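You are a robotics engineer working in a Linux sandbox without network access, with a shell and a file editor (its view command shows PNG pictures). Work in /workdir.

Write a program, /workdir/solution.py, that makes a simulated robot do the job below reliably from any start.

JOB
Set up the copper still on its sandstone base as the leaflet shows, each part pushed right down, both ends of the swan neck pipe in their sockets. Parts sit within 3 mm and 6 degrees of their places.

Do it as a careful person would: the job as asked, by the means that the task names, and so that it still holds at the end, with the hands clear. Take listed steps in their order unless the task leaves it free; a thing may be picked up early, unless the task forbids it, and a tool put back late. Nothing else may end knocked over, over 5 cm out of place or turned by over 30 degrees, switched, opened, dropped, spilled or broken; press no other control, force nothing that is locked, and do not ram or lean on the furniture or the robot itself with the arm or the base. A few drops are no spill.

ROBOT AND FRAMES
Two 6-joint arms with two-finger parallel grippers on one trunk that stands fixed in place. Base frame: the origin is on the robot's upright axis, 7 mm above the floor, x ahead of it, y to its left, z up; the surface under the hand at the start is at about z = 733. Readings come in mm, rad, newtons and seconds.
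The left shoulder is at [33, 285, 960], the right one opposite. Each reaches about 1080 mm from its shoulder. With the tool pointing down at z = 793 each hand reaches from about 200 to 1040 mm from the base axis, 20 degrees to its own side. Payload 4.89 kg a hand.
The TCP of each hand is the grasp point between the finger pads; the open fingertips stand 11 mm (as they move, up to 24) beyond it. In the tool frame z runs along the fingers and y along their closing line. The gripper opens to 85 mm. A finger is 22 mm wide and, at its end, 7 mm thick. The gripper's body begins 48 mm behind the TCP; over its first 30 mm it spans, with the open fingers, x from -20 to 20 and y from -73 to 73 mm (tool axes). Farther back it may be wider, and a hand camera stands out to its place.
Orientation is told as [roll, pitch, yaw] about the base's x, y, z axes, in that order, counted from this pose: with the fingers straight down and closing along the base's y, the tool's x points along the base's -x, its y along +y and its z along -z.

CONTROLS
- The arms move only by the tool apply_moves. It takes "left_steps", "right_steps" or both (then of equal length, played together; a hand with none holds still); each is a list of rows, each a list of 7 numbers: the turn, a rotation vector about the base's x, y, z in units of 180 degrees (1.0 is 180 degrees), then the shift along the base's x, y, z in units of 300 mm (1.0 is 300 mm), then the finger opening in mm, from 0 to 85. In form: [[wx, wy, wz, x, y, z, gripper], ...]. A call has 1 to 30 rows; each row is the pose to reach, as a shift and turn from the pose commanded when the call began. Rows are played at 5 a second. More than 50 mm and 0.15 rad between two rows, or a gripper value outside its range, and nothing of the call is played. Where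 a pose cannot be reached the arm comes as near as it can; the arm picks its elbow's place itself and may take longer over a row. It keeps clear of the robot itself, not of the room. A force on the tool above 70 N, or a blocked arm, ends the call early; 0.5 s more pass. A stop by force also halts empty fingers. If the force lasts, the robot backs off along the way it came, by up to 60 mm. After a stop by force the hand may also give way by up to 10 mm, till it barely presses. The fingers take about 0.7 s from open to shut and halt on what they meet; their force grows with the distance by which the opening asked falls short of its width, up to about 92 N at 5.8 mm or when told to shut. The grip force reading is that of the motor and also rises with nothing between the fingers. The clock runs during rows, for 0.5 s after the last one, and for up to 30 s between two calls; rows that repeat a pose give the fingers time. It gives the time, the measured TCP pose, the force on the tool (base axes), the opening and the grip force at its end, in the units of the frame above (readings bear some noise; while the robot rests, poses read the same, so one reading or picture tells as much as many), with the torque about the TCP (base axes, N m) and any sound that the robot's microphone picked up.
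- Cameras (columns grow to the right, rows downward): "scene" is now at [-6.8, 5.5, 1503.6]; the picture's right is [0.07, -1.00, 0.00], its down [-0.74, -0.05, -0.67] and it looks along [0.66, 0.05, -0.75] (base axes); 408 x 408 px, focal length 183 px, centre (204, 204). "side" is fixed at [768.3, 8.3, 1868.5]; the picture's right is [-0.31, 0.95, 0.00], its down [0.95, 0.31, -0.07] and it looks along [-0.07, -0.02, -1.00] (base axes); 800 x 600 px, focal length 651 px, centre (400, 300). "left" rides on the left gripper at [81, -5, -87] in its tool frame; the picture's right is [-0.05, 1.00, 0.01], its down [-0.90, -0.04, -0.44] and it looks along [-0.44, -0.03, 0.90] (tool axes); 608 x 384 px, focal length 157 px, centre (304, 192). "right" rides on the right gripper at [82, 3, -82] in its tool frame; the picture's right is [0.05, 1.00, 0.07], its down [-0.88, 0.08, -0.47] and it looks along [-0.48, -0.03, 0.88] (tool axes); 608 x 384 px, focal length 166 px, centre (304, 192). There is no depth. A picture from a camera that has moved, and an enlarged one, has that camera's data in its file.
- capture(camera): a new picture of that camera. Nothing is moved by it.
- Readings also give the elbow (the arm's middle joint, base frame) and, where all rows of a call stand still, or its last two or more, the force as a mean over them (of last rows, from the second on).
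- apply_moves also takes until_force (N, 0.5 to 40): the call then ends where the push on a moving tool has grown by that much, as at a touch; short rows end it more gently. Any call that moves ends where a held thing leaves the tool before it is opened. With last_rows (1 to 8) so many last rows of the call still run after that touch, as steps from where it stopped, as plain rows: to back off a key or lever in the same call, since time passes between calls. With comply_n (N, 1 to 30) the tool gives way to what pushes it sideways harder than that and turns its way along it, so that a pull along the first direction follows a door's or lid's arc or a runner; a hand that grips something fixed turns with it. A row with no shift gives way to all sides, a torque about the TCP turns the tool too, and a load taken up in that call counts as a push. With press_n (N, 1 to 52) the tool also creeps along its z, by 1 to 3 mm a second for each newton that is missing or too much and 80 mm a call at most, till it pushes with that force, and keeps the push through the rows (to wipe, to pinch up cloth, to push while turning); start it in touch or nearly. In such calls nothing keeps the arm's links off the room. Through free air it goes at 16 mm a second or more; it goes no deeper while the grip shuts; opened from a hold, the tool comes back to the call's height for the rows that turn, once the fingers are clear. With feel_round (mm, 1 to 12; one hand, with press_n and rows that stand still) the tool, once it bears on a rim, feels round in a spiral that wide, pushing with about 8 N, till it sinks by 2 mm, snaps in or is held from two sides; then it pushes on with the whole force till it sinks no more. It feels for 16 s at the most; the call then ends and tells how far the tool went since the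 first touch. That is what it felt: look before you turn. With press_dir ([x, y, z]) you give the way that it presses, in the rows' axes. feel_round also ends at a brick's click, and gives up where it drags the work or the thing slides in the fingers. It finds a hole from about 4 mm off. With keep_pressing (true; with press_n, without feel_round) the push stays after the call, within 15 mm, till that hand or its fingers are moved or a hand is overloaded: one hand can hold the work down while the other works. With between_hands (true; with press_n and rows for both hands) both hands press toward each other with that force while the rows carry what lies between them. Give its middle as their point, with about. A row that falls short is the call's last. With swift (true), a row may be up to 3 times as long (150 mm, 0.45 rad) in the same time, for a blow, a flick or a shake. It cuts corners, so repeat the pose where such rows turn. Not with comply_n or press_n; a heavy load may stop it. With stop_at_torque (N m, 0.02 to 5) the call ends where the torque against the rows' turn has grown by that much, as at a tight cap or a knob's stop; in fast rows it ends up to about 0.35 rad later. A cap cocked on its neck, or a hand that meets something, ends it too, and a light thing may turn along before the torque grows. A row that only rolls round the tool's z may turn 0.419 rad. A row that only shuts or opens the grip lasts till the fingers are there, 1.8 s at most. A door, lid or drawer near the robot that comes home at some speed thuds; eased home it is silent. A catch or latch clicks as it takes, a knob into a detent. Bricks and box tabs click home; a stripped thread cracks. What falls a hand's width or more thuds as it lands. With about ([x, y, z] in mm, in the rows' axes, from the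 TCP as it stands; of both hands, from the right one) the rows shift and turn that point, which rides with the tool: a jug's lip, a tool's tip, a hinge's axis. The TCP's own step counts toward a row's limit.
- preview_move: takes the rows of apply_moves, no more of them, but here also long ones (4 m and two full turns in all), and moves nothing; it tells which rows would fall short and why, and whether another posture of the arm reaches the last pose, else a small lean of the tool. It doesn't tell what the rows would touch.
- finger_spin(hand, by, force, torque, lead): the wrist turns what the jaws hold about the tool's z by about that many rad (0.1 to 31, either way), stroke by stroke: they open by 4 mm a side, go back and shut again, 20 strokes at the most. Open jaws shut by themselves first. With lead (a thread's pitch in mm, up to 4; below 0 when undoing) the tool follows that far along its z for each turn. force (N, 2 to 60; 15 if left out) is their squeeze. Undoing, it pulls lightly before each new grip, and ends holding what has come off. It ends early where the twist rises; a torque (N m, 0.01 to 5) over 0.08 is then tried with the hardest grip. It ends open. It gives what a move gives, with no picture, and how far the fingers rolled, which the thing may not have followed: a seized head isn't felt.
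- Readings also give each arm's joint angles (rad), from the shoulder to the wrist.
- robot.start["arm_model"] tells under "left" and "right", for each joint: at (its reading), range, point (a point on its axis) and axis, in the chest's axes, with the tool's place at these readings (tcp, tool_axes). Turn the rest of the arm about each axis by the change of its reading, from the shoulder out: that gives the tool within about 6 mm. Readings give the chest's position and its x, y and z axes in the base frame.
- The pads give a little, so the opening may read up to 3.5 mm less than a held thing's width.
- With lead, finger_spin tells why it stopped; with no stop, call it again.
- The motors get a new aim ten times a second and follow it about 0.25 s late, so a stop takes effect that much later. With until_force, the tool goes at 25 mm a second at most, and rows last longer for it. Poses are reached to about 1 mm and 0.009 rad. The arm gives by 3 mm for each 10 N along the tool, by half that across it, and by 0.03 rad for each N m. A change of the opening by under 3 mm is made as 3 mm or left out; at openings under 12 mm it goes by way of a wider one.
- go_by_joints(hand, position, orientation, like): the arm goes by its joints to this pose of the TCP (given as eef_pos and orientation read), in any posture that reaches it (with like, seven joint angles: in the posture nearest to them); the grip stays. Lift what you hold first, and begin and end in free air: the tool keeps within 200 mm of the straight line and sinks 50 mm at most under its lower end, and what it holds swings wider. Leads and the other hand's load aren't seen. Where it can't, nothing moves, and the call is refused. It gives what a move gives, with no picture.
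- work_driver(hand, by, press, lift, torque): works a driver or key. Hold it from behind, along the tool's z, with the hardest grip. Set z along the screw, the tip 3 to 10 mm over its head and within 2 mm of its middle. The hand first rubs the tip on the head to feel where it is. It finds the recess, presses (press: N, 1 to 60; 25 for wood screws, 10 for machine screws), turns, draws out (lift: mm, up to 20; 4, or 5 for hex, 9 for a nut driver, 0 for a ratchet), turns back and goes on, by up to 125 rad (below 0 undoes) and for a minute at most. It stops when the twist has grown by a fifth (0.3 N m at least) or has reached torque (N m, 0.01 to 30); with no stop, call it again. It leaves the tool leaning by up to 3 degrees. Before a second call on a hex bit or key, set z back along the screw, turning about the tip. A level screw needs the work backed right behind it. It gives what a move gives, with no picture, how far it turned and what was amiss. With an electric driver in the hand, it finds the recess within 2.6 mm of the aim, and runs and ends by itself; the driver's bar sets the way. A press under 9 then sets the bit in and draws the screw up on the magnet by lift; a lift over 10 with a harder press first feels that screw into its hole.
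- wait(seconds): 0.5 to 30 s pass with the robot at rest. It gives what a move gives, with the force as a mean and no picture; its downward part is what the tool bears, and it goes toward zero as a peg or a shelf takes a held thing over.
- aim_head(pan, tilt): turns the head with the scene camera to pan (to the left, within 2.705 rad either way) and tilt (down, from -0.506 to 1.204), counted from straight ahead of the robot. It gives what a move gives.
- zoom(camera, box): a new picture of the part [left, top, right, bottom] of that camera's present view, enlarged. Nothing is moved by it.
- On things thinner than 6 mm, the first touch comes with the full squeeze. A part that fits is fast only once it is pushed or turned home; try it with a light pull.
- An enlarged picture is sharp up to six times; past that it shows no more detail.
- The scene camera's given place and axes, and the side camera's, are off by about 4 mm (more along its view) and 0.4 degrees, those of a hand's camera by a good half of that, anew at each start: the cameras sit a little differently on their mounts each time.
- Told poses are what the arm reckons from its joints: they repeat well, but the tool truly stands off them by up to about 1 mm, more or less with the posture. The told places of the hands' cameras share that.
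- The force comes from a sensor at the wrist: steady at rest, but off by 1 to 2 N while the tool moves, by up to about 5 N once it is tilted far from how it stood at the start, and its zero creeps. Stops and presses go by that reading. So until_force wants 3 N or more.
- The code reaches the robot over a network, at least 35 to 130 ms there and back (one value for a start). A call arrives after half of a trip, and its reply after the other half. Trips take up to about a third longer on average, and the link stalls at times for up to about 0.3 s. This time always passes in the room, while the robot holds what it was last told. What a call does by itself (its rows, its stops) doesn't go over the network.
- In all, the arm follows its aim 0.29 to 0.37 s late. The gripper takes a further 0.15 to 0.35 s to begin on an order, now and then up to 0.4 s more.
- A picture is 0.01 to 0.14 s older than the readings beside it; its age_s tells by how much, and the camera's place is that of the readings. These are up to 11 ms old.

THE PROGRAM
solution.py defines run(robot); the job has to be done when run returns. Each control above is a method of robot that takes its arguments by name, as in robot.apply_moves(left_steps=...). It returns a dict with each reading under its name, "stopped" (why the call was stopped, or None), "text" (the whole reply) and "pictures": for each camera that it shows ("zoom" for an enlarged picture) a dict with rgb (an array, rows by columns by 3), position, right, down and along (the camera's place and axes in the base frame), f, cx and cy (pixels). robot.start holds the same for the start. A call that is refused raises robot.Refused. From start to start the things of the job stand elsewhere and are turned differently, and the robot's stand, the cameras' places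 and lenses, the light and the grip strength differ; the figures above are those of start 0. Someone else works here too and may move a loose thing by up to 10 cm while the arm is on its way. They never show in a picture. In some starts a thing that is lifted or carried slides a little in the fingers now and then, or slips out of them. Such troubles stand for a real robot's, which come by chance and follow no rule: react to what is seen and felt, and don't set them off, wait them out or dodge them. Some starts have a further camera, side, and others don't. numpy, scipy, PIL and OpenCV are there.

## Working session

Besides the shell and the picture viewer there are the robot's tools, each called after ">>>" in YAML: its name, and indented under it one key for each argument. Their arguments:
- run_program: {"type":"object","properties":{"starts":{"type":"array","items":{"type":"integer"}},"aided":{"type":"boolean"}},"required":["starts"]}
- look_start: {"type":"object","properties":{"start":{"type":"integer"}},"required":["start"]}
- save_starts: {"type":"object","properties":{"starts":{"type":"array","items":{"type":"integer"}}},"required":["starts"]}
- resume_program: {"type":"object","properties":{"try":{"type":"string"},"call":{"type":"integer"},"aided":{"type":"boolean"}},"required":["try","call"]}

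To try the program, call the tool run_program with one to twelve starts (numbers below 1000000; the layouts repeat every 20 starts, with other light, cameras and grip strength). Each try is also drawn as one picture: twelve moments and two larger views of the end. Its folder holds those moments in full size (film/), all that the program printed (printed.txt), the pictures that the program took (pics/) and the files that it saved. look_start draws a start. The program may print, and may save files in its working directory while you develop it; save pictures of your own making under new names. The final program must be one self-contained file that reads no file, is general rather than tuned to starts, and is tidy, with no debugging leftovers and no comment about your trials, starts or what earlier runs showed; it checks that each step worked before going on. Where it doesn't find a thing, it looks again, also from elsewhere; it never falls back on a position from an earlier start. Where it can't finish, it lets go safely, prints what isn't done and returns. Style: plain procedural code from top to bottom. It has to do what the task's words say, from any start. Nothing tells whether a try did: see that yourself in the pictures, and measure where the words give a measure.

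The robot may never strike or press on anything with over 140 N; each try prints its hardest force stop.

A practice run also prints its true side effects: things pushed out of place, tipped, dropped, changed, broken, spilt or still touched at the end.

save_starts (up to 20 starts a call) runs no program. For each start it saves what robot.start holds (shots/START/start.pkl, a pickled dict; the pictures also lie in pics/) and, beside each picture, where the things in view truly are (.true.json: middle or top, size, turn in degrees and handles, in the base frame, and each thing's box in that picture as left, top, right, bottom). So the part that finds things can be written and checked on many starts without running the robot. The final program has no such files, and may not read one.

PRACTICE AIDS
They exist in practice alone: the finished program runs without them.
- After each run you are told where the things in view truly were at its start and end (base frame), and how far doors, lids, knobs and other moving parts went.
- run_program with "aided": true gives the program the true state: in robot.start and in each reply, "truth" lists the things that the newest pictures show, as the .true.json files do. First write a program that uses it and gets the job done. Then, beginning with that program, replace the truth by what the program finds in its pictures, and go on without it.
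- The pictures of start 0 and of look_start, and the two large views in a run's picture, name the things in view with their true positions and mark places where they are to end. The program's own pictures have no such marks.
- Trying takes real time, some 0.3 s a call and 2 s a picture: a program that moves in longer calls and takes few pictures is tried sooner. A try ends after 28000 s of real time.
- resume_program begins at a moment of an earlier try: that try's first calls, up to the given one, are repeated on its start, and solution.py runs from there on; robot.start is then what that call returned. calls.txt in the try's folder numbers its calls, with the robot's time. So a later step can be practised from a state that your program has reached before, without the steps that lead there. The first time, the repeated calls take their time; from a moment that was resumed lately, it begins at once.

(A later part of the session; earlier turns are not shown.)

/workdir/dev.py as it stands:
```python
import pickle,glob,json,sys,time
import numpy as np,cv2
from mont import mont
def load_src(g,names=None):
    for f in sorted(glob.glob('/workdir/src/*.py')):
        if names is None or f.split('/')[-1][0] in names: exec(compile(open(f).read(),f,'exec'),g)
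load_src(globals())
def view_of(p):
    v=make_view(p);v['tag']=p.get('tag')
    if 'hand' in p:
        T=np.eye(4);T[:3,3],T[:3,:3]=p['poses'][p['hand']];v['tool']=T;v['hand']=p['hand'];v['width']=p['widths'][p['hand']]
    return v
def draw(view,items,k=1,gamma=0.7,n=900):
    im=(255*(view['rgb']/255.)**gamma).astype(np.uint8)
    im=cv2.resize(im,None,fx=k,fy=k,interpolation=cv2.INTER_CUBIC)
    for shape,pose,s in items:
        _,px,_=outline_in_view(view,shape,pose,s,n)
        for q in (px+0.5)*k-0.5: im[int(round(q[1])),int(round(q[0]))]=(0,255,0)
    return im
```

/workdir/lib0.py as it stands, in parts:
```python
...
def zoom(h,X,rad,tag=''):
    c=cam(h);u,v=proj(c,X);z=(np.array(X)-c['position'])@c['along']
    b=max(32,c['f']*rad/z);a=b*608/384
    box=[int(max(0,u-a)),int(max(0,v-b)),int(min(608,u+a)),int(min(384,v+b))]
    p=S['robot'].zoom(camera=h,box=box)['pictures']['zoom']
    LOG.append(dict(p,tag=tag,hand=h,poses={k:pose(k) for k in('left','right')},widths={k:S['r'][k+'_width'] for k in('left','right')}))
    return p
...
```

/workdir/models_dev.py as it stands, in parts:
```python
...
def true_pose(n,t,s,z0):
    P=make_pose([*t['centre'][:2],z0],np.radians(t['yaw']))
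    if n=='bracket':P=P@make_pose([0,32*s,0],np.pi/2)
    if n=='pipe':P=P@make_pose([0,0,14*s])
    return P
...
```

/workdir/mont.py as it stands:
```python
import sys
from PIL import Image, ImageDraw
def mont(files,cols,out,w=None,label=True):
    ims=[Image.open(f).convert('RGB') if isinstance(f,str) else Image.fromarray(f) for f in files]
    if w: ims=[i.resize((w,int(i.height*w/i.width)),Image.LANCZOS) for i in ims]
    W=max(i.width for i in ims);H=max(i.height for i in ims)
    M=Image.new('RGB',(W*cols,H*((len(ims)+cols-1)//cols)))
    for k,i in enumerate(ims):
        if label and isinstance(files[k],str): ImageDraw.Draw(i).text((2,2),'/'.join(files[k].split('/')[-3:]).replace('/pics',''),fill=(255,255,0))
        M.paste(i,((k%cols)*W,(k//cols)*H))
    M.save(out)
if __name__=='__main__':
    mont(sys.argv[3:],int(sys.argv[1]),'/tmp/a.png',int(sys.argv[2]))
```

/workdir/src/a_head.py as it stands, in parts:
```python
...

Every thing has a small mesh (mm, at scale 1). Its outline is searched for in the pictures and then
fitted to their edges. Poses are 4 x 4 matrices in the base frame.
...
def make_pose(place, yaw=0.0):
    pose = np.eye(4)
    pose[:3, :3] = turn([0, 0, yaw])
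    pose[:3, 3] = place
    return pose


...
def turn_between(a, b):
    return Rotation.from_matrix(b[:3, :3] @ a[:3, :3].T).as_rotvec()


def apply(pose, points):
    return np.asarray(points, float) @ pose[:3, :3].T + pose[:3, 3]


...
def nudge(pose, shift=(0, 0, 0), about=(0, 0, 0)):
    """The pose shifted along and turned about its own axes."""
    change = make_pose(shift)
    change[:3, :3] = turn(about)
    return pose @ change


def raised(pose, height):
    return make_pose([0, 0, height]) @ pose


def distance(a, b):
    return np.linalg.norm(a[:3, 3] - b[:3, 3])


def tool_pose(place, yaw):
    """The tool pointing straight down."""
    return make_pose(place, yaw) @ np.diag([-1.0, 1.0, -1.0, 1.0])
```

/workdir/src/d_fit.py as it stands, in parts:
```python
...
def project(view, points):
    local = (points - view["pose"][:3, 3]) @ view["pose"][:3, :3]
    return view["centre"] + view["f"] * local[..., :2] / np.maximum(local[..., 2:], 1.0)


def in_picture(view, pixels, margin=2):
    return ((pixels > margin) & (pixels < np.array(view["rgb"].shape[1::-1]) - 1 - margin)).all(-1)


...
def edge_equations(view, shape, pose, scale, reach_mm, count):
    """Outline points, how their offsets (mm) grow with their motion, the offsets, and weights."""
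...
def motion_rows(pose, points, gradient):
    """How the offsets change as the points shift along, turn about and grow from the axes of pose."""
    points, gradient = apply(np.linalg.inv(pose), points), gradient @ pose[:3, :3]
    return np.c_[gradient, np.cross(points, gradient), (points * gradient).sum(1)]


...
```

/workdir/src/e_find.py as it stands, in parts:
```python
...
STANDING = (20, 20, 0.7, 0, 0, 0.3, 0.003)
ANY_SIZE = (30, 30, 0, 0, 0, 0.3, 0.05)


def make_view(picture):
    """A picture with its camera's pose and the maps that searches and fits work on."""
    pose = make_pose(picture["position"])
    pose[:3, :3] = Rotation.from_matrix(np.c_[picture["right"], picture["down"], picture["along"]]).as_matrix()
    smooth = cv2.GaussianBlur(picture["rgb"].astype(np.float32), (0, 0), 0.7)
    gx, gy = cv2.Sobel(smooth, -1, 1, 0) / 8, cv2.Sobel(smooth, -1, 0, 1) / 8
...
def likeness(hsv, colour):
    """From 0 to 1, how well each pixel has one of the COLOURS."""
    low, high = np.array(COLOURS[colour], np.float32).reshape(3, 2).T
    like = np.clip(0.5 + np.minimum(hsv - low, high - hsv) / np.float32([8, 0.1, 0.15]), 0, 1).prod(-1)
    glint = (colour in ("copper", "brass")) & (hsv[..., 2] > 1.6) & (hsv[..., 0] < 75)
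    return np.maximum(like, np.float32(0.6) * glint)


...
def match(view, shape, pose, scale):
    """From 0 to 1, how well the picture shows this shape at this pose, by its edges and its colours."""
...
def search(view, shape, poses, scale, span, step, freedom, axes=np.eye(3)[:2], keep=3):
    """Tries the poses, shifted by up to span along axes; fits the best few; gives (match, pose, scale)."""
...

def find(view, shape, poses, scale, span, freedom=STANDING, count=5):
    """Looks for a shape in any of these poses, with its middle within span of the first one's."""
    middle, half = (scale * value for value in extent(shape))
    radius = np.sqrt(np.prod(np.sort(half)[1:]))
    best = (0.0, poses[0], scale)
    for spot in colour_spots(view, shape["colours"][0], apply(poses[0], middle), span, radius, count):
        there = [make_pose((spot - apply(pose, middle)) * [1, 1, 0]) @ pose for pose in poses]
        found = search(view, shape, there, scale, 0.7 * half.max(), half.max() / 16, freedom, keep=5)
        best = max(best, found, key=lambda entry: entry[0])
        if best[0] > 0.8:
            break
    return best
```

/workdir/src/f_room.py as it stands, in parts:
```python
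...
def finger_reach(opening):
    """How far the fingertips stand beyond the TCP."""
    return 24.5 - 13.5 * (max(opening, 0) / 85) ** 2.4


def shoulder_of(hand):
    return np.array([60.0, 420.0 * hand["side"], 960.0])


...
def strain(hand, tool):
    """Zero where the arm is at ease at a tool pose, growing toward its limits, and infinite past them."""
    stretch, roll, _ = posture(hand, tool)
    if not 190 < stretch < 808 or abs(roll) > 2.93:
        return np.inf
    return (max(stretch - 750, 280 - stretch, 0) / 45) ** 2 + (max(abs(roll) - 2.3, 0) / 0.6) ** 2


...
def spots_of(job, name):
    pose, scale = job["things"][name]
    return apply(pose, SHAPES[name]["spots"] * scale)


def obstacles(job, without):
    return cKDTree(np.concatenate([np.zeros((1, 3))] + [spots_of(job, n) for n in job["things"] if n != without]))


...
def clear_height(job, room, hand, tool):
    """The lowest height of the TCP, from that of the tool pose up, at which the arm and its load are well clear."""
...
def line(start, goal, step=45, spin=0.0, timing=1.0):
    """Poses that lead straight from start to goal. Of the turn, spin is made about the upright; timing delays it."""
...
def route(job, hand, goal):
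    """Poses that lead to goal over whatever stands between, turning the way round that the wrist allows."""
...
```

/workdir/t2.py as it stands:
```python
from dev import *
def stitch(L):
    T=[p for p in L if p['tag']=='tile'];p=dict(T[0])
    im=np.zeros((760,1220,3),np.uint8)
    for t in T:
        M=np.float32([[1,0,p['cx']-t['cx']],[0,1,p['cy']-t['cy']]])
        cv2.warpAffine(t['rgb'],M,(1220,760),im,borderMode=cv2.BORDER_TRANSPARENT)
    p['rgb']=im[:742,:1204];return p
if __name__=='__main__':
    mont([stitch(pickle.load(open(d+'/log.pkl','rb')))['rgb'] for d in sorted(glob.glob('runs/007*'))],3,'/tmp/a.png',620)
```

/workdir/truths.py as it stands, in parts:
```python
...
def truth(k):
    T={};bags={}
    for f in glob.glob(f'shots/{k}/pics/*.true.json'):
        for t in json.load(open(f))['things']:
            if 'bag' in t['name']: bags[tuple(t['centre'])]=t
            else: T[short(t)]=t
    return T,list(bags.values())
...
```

```bash
cd /workdir && cat > src/g_move.py <<'E'


# ---------------------------------------------------------------- moving

def note(job, reply):
    """Takes over the readings of a reply."""
    for name, hand in job["hands"].items():
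        about = Rotation.from_euler("xyz", reply[name + "_orientation"]).as_rotvec()
        hand["tool"] = nudge(np.eye(4), reply[name + "_eef_pos"], about) @ tool_pose([0, 0, 0], 0)
        hand["width"] = reply[name + "_width"]


def play(job, hand, poses, **options):
    """Plays poses as rows, counted from the hand's aim (the pose last commanded). Tells why it stopped, if it did."""
    for first in range(0, len(poses), 22):
        start, batch = hand["aim"], poses[first:first + 22]
        rows = [[*turn_between(start, pose) / np.pi, *(pose - start)[:3, 3] / 300, hand["opening"]] for pose in batch]
        reply = job["robot"].apply_moves(**{hand["name"] + "_steps": np.array(rows).tolist()}, **options)
        note(job, reply)
        hand["aim"] = batch[-1]
        if reply["stopped"]:
            return reply["stopped"]
    return None


def go(job, hand, poses):
    """Moves through free air and checks that the hand got there."""
    stopped = play(job, hand, poses)
    error = np.linalg.inv(hand["aim"]) @ hand["tool"]
    off = np.linalg.norm(error[:3, 3])
    share = 1.0 if stopped or off > 2 else 0.4
    hand["aim"] = nudge(hand["aim"], share * error[:3, 3], share * turn_between(np.eye(4), error))
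    if stopped or off > 10:
        raise RuntimeError(stopped or f"the {hand['name']} hand fell short")


def travel(job, hand, goal):
    go(job, hand, route(job, hand, goal))


def rise(job, hand, height):
    go(job, hand, line(hand["aim"], raised(hand["aim"], height), 12))


def lower(job, hand, height, force):
    """Goes straight down until the TCP is at height or meets that force. Tells whether it met it."""
    stopped = play(job, hand, line(hand["aim"], raised(hand["aim"], height - hand["aim"][2, 3]), 4), until_force=force)
    if stopped:
        hand["aim"] = raised(hand["aim"], hand["tool"][2, 3] - hand["aim"][2, 3])
    return bool(stopped)


def set_fingers(job, hand, opening):
    hand["opening"] = opening
    play(job, hand, [hand["aim"]] * 3)


def park(job, hand):
    """Takes a hand out of the other's way and out of the head's view."""
    goal = tool_pose([440, 560 * hand["side"], 1120], 0)
    if distance(hand["aim"], goal) > 10:
        travel(job, hand, goal)


def make_way(job, hand):
    for other in job["hands"].values():
        if other is not hand:
            park(job, other)
E
cat > src/h_look.py <<'E'


# ---------------------------------------------------------------- looking

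def finger_faces(opening):
    """What the gripper hides from its camera, in the tool frame."""
    tip, pad = finger_reach(opening), opening / 2
    return np.concatenate([box(0, 0, 21, 30, -80, -47)] + [
        faces for side in (1, -1) for faces in (box(0, side * (pad + 7), 12, 7.5, -20, tip + 1),
                                                box(0, side * (pad + 15), 16, 15, -45, -17),
                                                box(0, side * (pad / 2 + 28), 21, pad / 2 + 22, -80, -40))])


def look(job, hand, points, margin):
    """An enlarged view, by a hand's camera, of these points and margin mm around them."""
    camera = dict(hand["lens"], pose=hand["tool"] @ hand["mount"])
    size = np.array(camera["rgb"].shape[1::-1])
    around = points[::7, None] + margin * np.r_[camera["pose"][:3, :2].T, -camera["pose"][:3, :2].T]
    pixels = np.clip(project(camera, around), 0, size)
    low, high = pixels.min((0, 1)), pixels.max((0, 1))
    half = size / 2 * max(((high - low) / size).max(), 0.2)
    middle = np.clip((low + high) / 2, half, size - half)
    frame = np.r_[middle - half, middle + half].round().astype(int).tolist()
    view = make_view(job["robot"].zoom(camera=hand["name"], box=frame)["pictures"]["zoom"])
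    return dict(view, pose=camera["pose"], tool=hand["tool"], cover=apply(hand["tool"], finger_faces(hand["width"])))


def head_picture(job):
    """A sharp picture of the whole table, joined from six enlarged ones."""
    robot = job["robot"]
    make_way(job, None)
    robot.aim_head(pan=0.0, tilt=0.82)
    lens = robot.start["pictures"]["scene"]
    side = 2 * int(min(0.265 * lens["f"], lens["cx"] / 3))
    left, top = int(lens["cx"] - 1.5 * side), int(lens["cy"] - side)
    tiles = [[robot.zoom(camera="scene", box=[x, y, x + side, y + side])["pictures"]["zoom"]
              for x in range(left, left + 3 * side, side)] for y in (top, top + side)]
    return dict(tiles[0][0], rgb=np.vstack([np.hstack([tile["rgb"] for tile in row]) for row in tiles]))


def viewpoint(job, hand, target, height, spin=0.0, lean=0.0):
    """A clear tool pose within reach from which the camera looks down on target, or None."""
    x, y, _ = target - shoulder_of(hand)
    room = obstacles(job, hand["holds"])
    for more in (0, 0.15, 0.3, 0.45, -0.2):
        upright = nudge(make_pose(target, np.arctan2(y, x)), about=[0, -lean - more, 0])
        tool = nudge(upright @ tool_pose([0, 0, height], spin), [-45, 0, 0])
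        tool[2, 3] = clear_height(job, room, hand, tool)
        if strain(hand, tool) < 1.5:
            return tool
    return None


def covered(job, view, *shown):
    """The view with all other known things counted among what hides those shown."""
    faces = [apply(pose, SHAPES[name]["faces"] * scale) for name, (pose, scale) in job["things"].items()
             if name not in (*shown, "leaflet") and in_picture(view, project(view, spots_of(job, name))).any()]
    return dict(view, cover=np.concatenate([view["cover"], *faces]))


def riders_of(job, name):
    """The things that go along when this one is moved."""
    return {"base": job["seated"], "holder": ["pipe"] * job["pipe in holder"]}.get(name, [])


def put(job, name, pose):
    """Notes where a thing now is, and with it those that ride on it."""
    things, scale = job["things"], job["scale"]
    for rider in riders_of(job, name):
        if name == "holder":
            things[rider] = (raised(pose, 14 * scale), scale)
        else:
            things[rider] = (pose @ np.linalg.inv(things[name][0]) @ things[rider][0], things[rider][1])
    things[name] = (pose, things[name][1] if name in things else scale)


def standing_poses(job, name, place):
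    is_round = name in PARTS and PARTS[name]["yaw"] is None
    return [make_pose([*place[:2], job["table"]], yaw) for yaw in np.radians([0] if is_round else range(0, 360, 6))]


def refind(job, view, name, span):
    """Looks for a thing where it was and then within span of that. Notes its pose and tells whether it was found."""
    view, shape = covered(job, view, name, *riders_of(job, name)), SHAPES[name]
    found, place = (0.0, None, None), [700, 0]
    if name in job["things"]:
        pose = job["things"][name][0]
        found, place = search(view, shape, [pose], job["scale"], 24, 2, STANDING), pose[:2, 3]
    if found[0] < SURE and span:
        further = find(view, shape, standing_poses(job, name, place), job["scale"], span)
        found = max(found, further, key=lambda entry: entry[0])
    if found[0] < LIKELY:
        return False
    put(job, name, found[1])
    return True


def find_leaflet(job, picture):
    """Finds the leaflet by its rim, with the print painted over."""
    paper = (likeness(make_view(picture)["hsv"], "paper") > 0.5).astype(np.uint8)
    rgb = picture["rgb"].copy()
    for contour in cv2.findContours(paper, cv2.RETR_EXTERNAL, cv2.CHAIN_APPROX_SIMPLE)[0]:
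        cv2.fillConvexPoly(rgb, cv2.convexHull(contour), (255, 250, 235))
    poses = standing_poses(job, "leaflet", [700, 0])[10:21]
    score, pose, scale = find(make_view(dict(picture, rgb=rgb)), SHAPES["leaflet"], poses, 1.0, 750, ANY_SIZE, 3)
    if score > 0.4:
        job["things"]["leaflet"] = (pose, scale)


def views_from_above(job):
    """Yields views of the table, piece by piece, from the hands' cameras."""
    for hand in job["hands"].values():
        make_way(job, hand)
        for x, y in ((480, 340), (480, 90), (820, 90), (820, 340)):
            target = np.array([x, y * hand["side"], job["table"]])
            tool = viewpoint(job, hand, target, 400)
            if tool is not None and not hand["holds"]:
                travel(job, hand, tool)
                yield look(job, hand, target[None], 280)


def find_base(job, view):
    score, pose, scale = find(view, SHAPES["base"], standing_poses(job, "base", [700, 0]), 1.0, 750, ANY_SIZE, 3)
    if score > LIKELY:
        job["things"]["base"], job["scale"] = (pose, scale), scale
    return score > LIKELY


def adjust(job, hand, views, height_known):
    """Adjusts the base's pose and size and the camera's mount until the views agree. Gives the poorest match."""
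    (pose, scale), shape, mount = job["things"]["base"], SHAPES["base"], hand["mount"]
    height, size = (0.1, 0.0005) if height_known else (20, 0.1)
    stiffness = 1 / np.r_[20, 20, height, 1e-6, 1e-6, 0.3, size, [2] * 3, [0.003] * 3, [0.2] * 3 * len(views)] ** 2
    gone = np.zeros(len(stiffness))
    for reach in np.geomspace(8, 0.5, 14):
        matrix, pull = np.diag(stiffness), -stiffness * gone
        for number, view in enumerate(views):
            own = slice(13 + 3 * number, 16 + 3 * number)
            view["pose"] = make_pose(gone[own]) @ view["tool"] @ mount
            points, gradient, offsets, weights = edge_equations(view, shape, pose, scale, reach, 400)
            rows = np.zeros((len(points), len(gone)))
            rows[:, :7] = motion_rows(pose, points, gradient)
            rows[:, 7:13] = -motion_rows(view["pose"], points, gradient)[:, :6]
            rows[:, own] = -gradient
            matrix += rows.T @ (rows * weights[:, None])
            pull += rows.T @ (weights * offsets)
        step = np.linalg.solve(matrix, pull)
        gone += step
        pose, scale = nudge(pose, step[:3], step[3:6]), scale * (1 + step[6])
        mount = nudge(mount, step[7:10], step[10:13])
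    return min(match(view, shape, pose, scale) for view in views), pose, scale, mount


def calibrate(job, hand, height_known):
    """Looks at the base from four sides to learn its size, the table's height and how the camera sits on the hand."""
    make_way(job, hand)
    for _ in range(3):
        views = []
        for spin, lean in ((0, 0.5), (1.3, 0), (0, 0), (-1.3, 0)):
            tool = viewpoint(job, hand, apply(job["things"]["base"][0], [0, 0, 20]), 180, spin, lean)
            if tool is not None:
                travel(job, hand, tool)
                views.append(look(job, hand, spots_of(job, "base"), 25))
                if not refind(job, views[-1], "base", 0):
                    refind(job, look(job, hand, spots_of(job, "base"), 130), "base", 150)
        if len(views) >= 3:
            score, pose, scale, mount = adjust(job, hand, views, height_known)
            if score > LIKELY:
                job["things"]["base"], job["scale"], job["table"], hand["mount"] = (pose, scale), scale, pose[2, 3], mount
                return
    raise RuntimeError(f"the {hand['name']} camera's views of the base don't agree")


def survey(job, view, names):
    """Finds the named things anywhere on the table: in this view, and those that it doesn't show from above."""
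    missing = [name for name in names if not refind(job, view, name, 750)]
    for view in views_from_above(job) if missing else []:
        missing = [name for name in missing if not refind(job, view, name, 750)]
        if not missing:
            break
    return missing


def learn_scene(job):
    """Finds the base, calibrates both hands on it, and finds the rest."""
    picture = head_picture(job)
    find_leaflet(job, picture)
    if not find_base(job, make_view(picture)) and not any(find_base(job, view) for view in views_from_above(job)):
        raise RuntimeError("the base is nowhere to be seen")
    for number, hand in enumerate(job["hands"].values()):
        calibrate(job, hand, number > 0)
    find_leaflet(job, picture)
    survey(job, make_view(picture), ["holder", "pot", "cooler", "dome", "column", "burner", "stove", "bracket", "flask"])
E
python3 - <<'E'
def sub(f,a,b):
    s=open(f).read();assert a in s,(f,a);open(f,'w').write(s.replace(a,b))
sub('/workdir/src/e_find.py','''ANY_SIZE = (30, 30, 0, 0, 0, 0.3, 0.05)
''','''ANY_SIZE = (30, 30, 0, 0, 0, 0.3, 0.05)
CLOSE_UP = (2, 2, 0, 0, 0, 0.03, 0.01)
IN_HAND = (8, 0.5, 8, 0.002, 0.2, 0.002, 0)
SEATED = (3, 3, 3, 0.05, 0.05, 0.05, 0)

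# Matches that need no second thought, and the poorest that count.
SURE, LIKELY = 0.8, 0.6
''')
sub('/workdir/src/e_find.py','if best[0] > 0.8:','if best[0] > SURE:')
sub('/workdir/src/e_find.py','count=5):','count=8):')
E
cat > t8.py <<'E'
from models_dev import *
from t2 import stitch
np.set_printoptions(precision=2,suppress=True,linewidth=160)
ims=[]
for d in sorted(glob.glob('runs/005*')+glob.glob('runs/007*')):
    L=pickle.load(open(d+'/log.pkl','rb'));T=json.load(open(d+'/truth.json'));pic=stitch(L);T['holder']=T['pipe']
    s0=T['base']['size'][0]/270;z0=T['base']['foot_top_z'][0];t0=time.time()
    job={'things':{},'scale':1.,'table':740.,'seated':[],'pipe in holder':True}
    find_leaflet(job,pic);ok=find_base(job,make_view(pic));out=[]
    for k,h in enumerate(('left','right')):
        V=[view_of(p) for p in L if p.get('hand')==h]
        hand={'mount':np.linalg.inv(V[0]['tool'])@V[0]['pose']}
        for v in V:v['cover']=apply(v['tool'],finger_faces(85));out.append(int(refind(job,v,'base',0)))
        m,P,s,M=adjust(job,hand,V,k>0)
        job['things']['base']=(P,s);job['scale']=s;job['table']=P[2,3]
        out+=[f'{m:.2f}',P[:3,3]-[*T['base']['centre'][:2],z0],f'{s/s0:.3f}']
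    find_leaflet(job,pic);v=make_view(pic)
    for n in ["holder", "pot", "cooler", "dome", "column", "burner", "stove", "bracket", "flask"]:
        if not refind(job,v,n,750):out.append('MISS '+n);continue
        e=distance(job['things'][n][0],true_pose(n,T[n],s0,z0))
        if e>20:out.append(f'{n} {e:.0f}')
    if 'leaflet' in T:out.append(job['things']['leaflet'][0][:2,3]-T['leaflet']['centre'][:2])
    print(d[9:],f'{time.time()-t0:.1f}s',*out)
    ims.append(draw(v,[(SHAPES[n],*job['things'][n]) for n in job['things']],n=2500)[:420,100:1100])
mont(ims,3,'/tmp/a.png',600)
E
python3 t8.py
```

```text
start0 4.0s 1 1 1 1 0.94 [-1.17 -0.23 -2.21] 1.009 1 1 1 1 0.95 [ 0.13 -0.85 -1.79] 1.009 column 22 flask 21
start10 4.9s 1 1 1 1 0.91 [-0.17 -1.09  0.13] 1.000 1 1 1 1 0.96 [ 0.71 -0.68  1.87] 1.000 [ 1.11 -2.07]
start2 4.4s 1 1 1 1 0.95 [0.14 0.62 0.02] 1.005 1 1 1 1 0.90 [ 0.14 -0.16 -3.05] 1.005 [3.95 4.49]
start1 4.3s 1 1 1 1 0.92 [-0.14  0.77  0.94] 0.984 1 1 1 1 0.94 [0.21 0.01 5.43] 0.984
start24 8.3s 1 1 1 1 0.92 [-0.16  0.43 -0.18] 0.989 1 1 1 1 0.93 [-0.56 -0.35  3.21] 0.989
start25 5.1s 1 1 1 1 0.90 [-0.43 -0.14  0.01] 0.991 1 1 1 1 0.88 [-1.05 -0.16  2.78] 0.991
start26 7.9s 1 1 1 1 0.87 [-0.58 -0.13  0.81] 1.001 1 1 1 1 0.90 [-0.45 -0.05  1.5 ] 1.000
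start27 3.7s 1 1 1 1 0.90 [0.58 0.28 1.63] 0.999 1 1 1 1 0.94 [ 0.08 -0.16 -0.17] 0.999
start28 3.6s 1 1 1 1 0.92 [-0.6   1.06  0.16] 0.982 1 1 1 1 0.93 [-0.49 -0.16  0.97] 0.982
start29 7.9s 1 1 1 1 0.96 [-0.56  0.2  -0.03] 0.991 1 1 1 1 0.91 [-0.64  0.39  0.63] 0.991
start32 3.8s 1 1 1 1 0.89 [-0.09 -0.24 -0.17] 0.995 1 1 1 1 0.84 [ 0.28  0.49 -4.54] 0.995
start34 4.4s 1 1 1 1 0.90 [-0.07 -0.93  0.12] 0.990 1 1 1 1 0.95 [-0.35  1.06 -2.81] 0.991
start36 7.7s 1 1 1 1 0.95 [0.41 0.44 0.01] 1.010 1 1 1 1 0.94 [ 0.91  0.77 -2.49] 1.010
start37 4.5s 1 1 1 1 0.95 [-0.19 -0.32  0.34] 0.988 1 1 1 1 0.93 [-0.39  0.54  5.1 ] 0.988 [-2.16 -8.95]
start39 11.0s 1 1 1 1 0.96 [-0.31  0.01  0.16] 0.984 1 1 1 1 0.88 [0.34 1.1  5.13] 0.984
```

View /tmp/a.png

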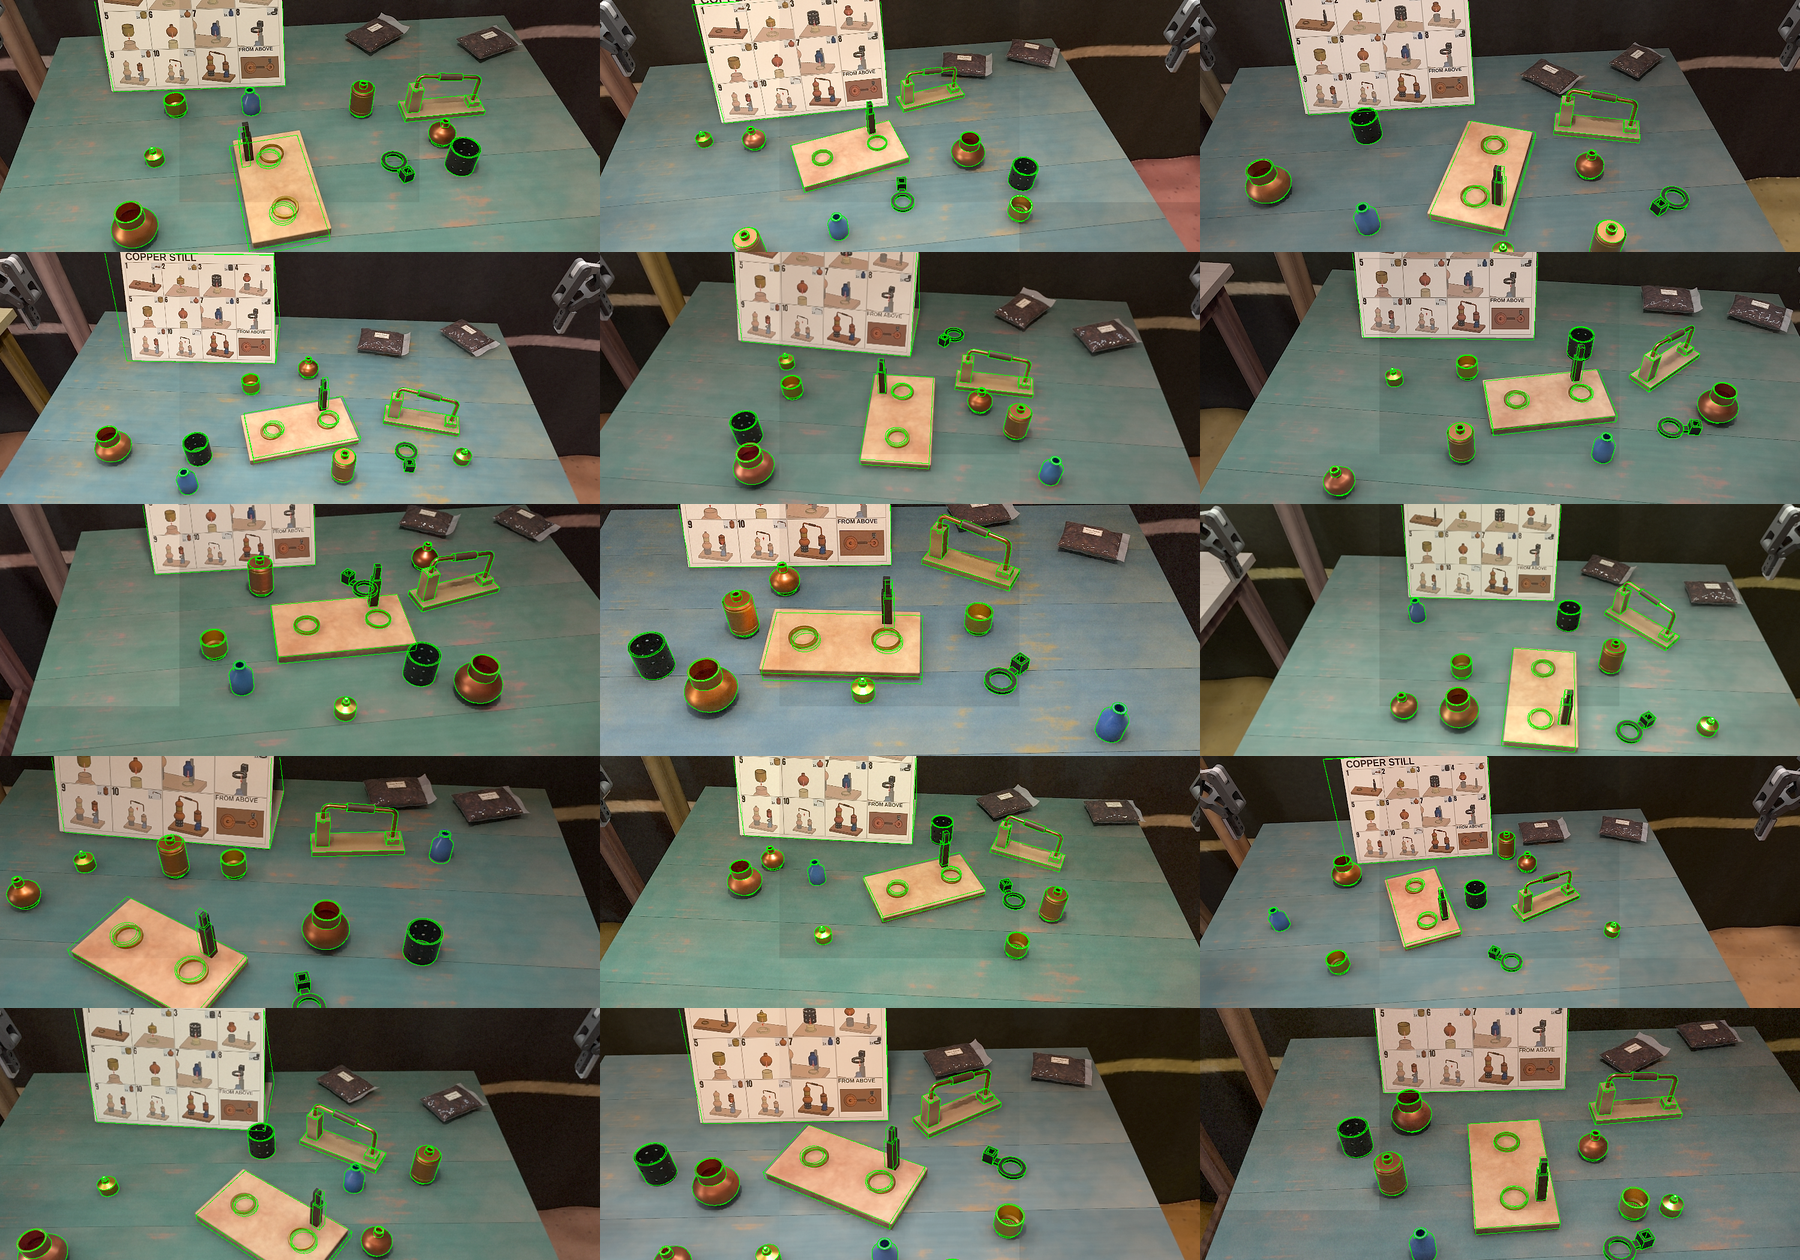

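```bash
cd /workdir && cat > /tmp/cov.py <<'E'
import sys;sys.path.insert(0,'/workdir')
from dev import *
def cov(V):
    J=[]
    for spin,lean,h,side in V:
        R=(nudge(np.eye(4),about=[0,-lean,0])@tool_pose([0,0,0],spin))[:3,:3]
        p=np.array([45,side,h])-[81,0,-87]
        J.append(np.c_[R@p,R,-np.eye(3)])
    J=np.vstack(J)/0.2;H=J.T@J+np.diag([0,.25,.25,.25,0,0,0]);s=np.sqrt(np.diag(np.linalg.inv(H)));s[0]*=100;print(s.round(2))
cov([(0,.5,180,0),(1.3,0,180,-70),(0,0,180,0),(-1.3,0,180,70)])
cov([(0,.6,180,0),(1.3,0,160,-90),(0,0,140,70),(-1.3,0,160,90)])
cov([(0,.6,180,0),(1.4,0,160,-60),(0,0,160,90),(0,0,160,-90),(-1.4,0,160,60)])
cov([(0,.6,180,0),(1.4,0,160,-60),(0,.3,160,90),(0,.3,160,-90),(-1.4,0,160,60)])
cov([(1.4,0,160,-60),(0,.55,170,90),(0,.55,170,-90),(-1.4,0,160,60)])
E
python3 /tmp/cov.py
```

```text
[0.41 0.14 0.13 0.93 0.28 0.13 0.54]
[0.24 0.13 0.13 0.6  0.23 0.13 0.42]
[0.15 0.12 0.12 0.5  0.14 0.12 0.38]
[0.15 0.14 0.12 0.5  0.16 0.12 0.46]
[0.16 0.15 0.12 0.48 0.17 0.12 0.44]
```

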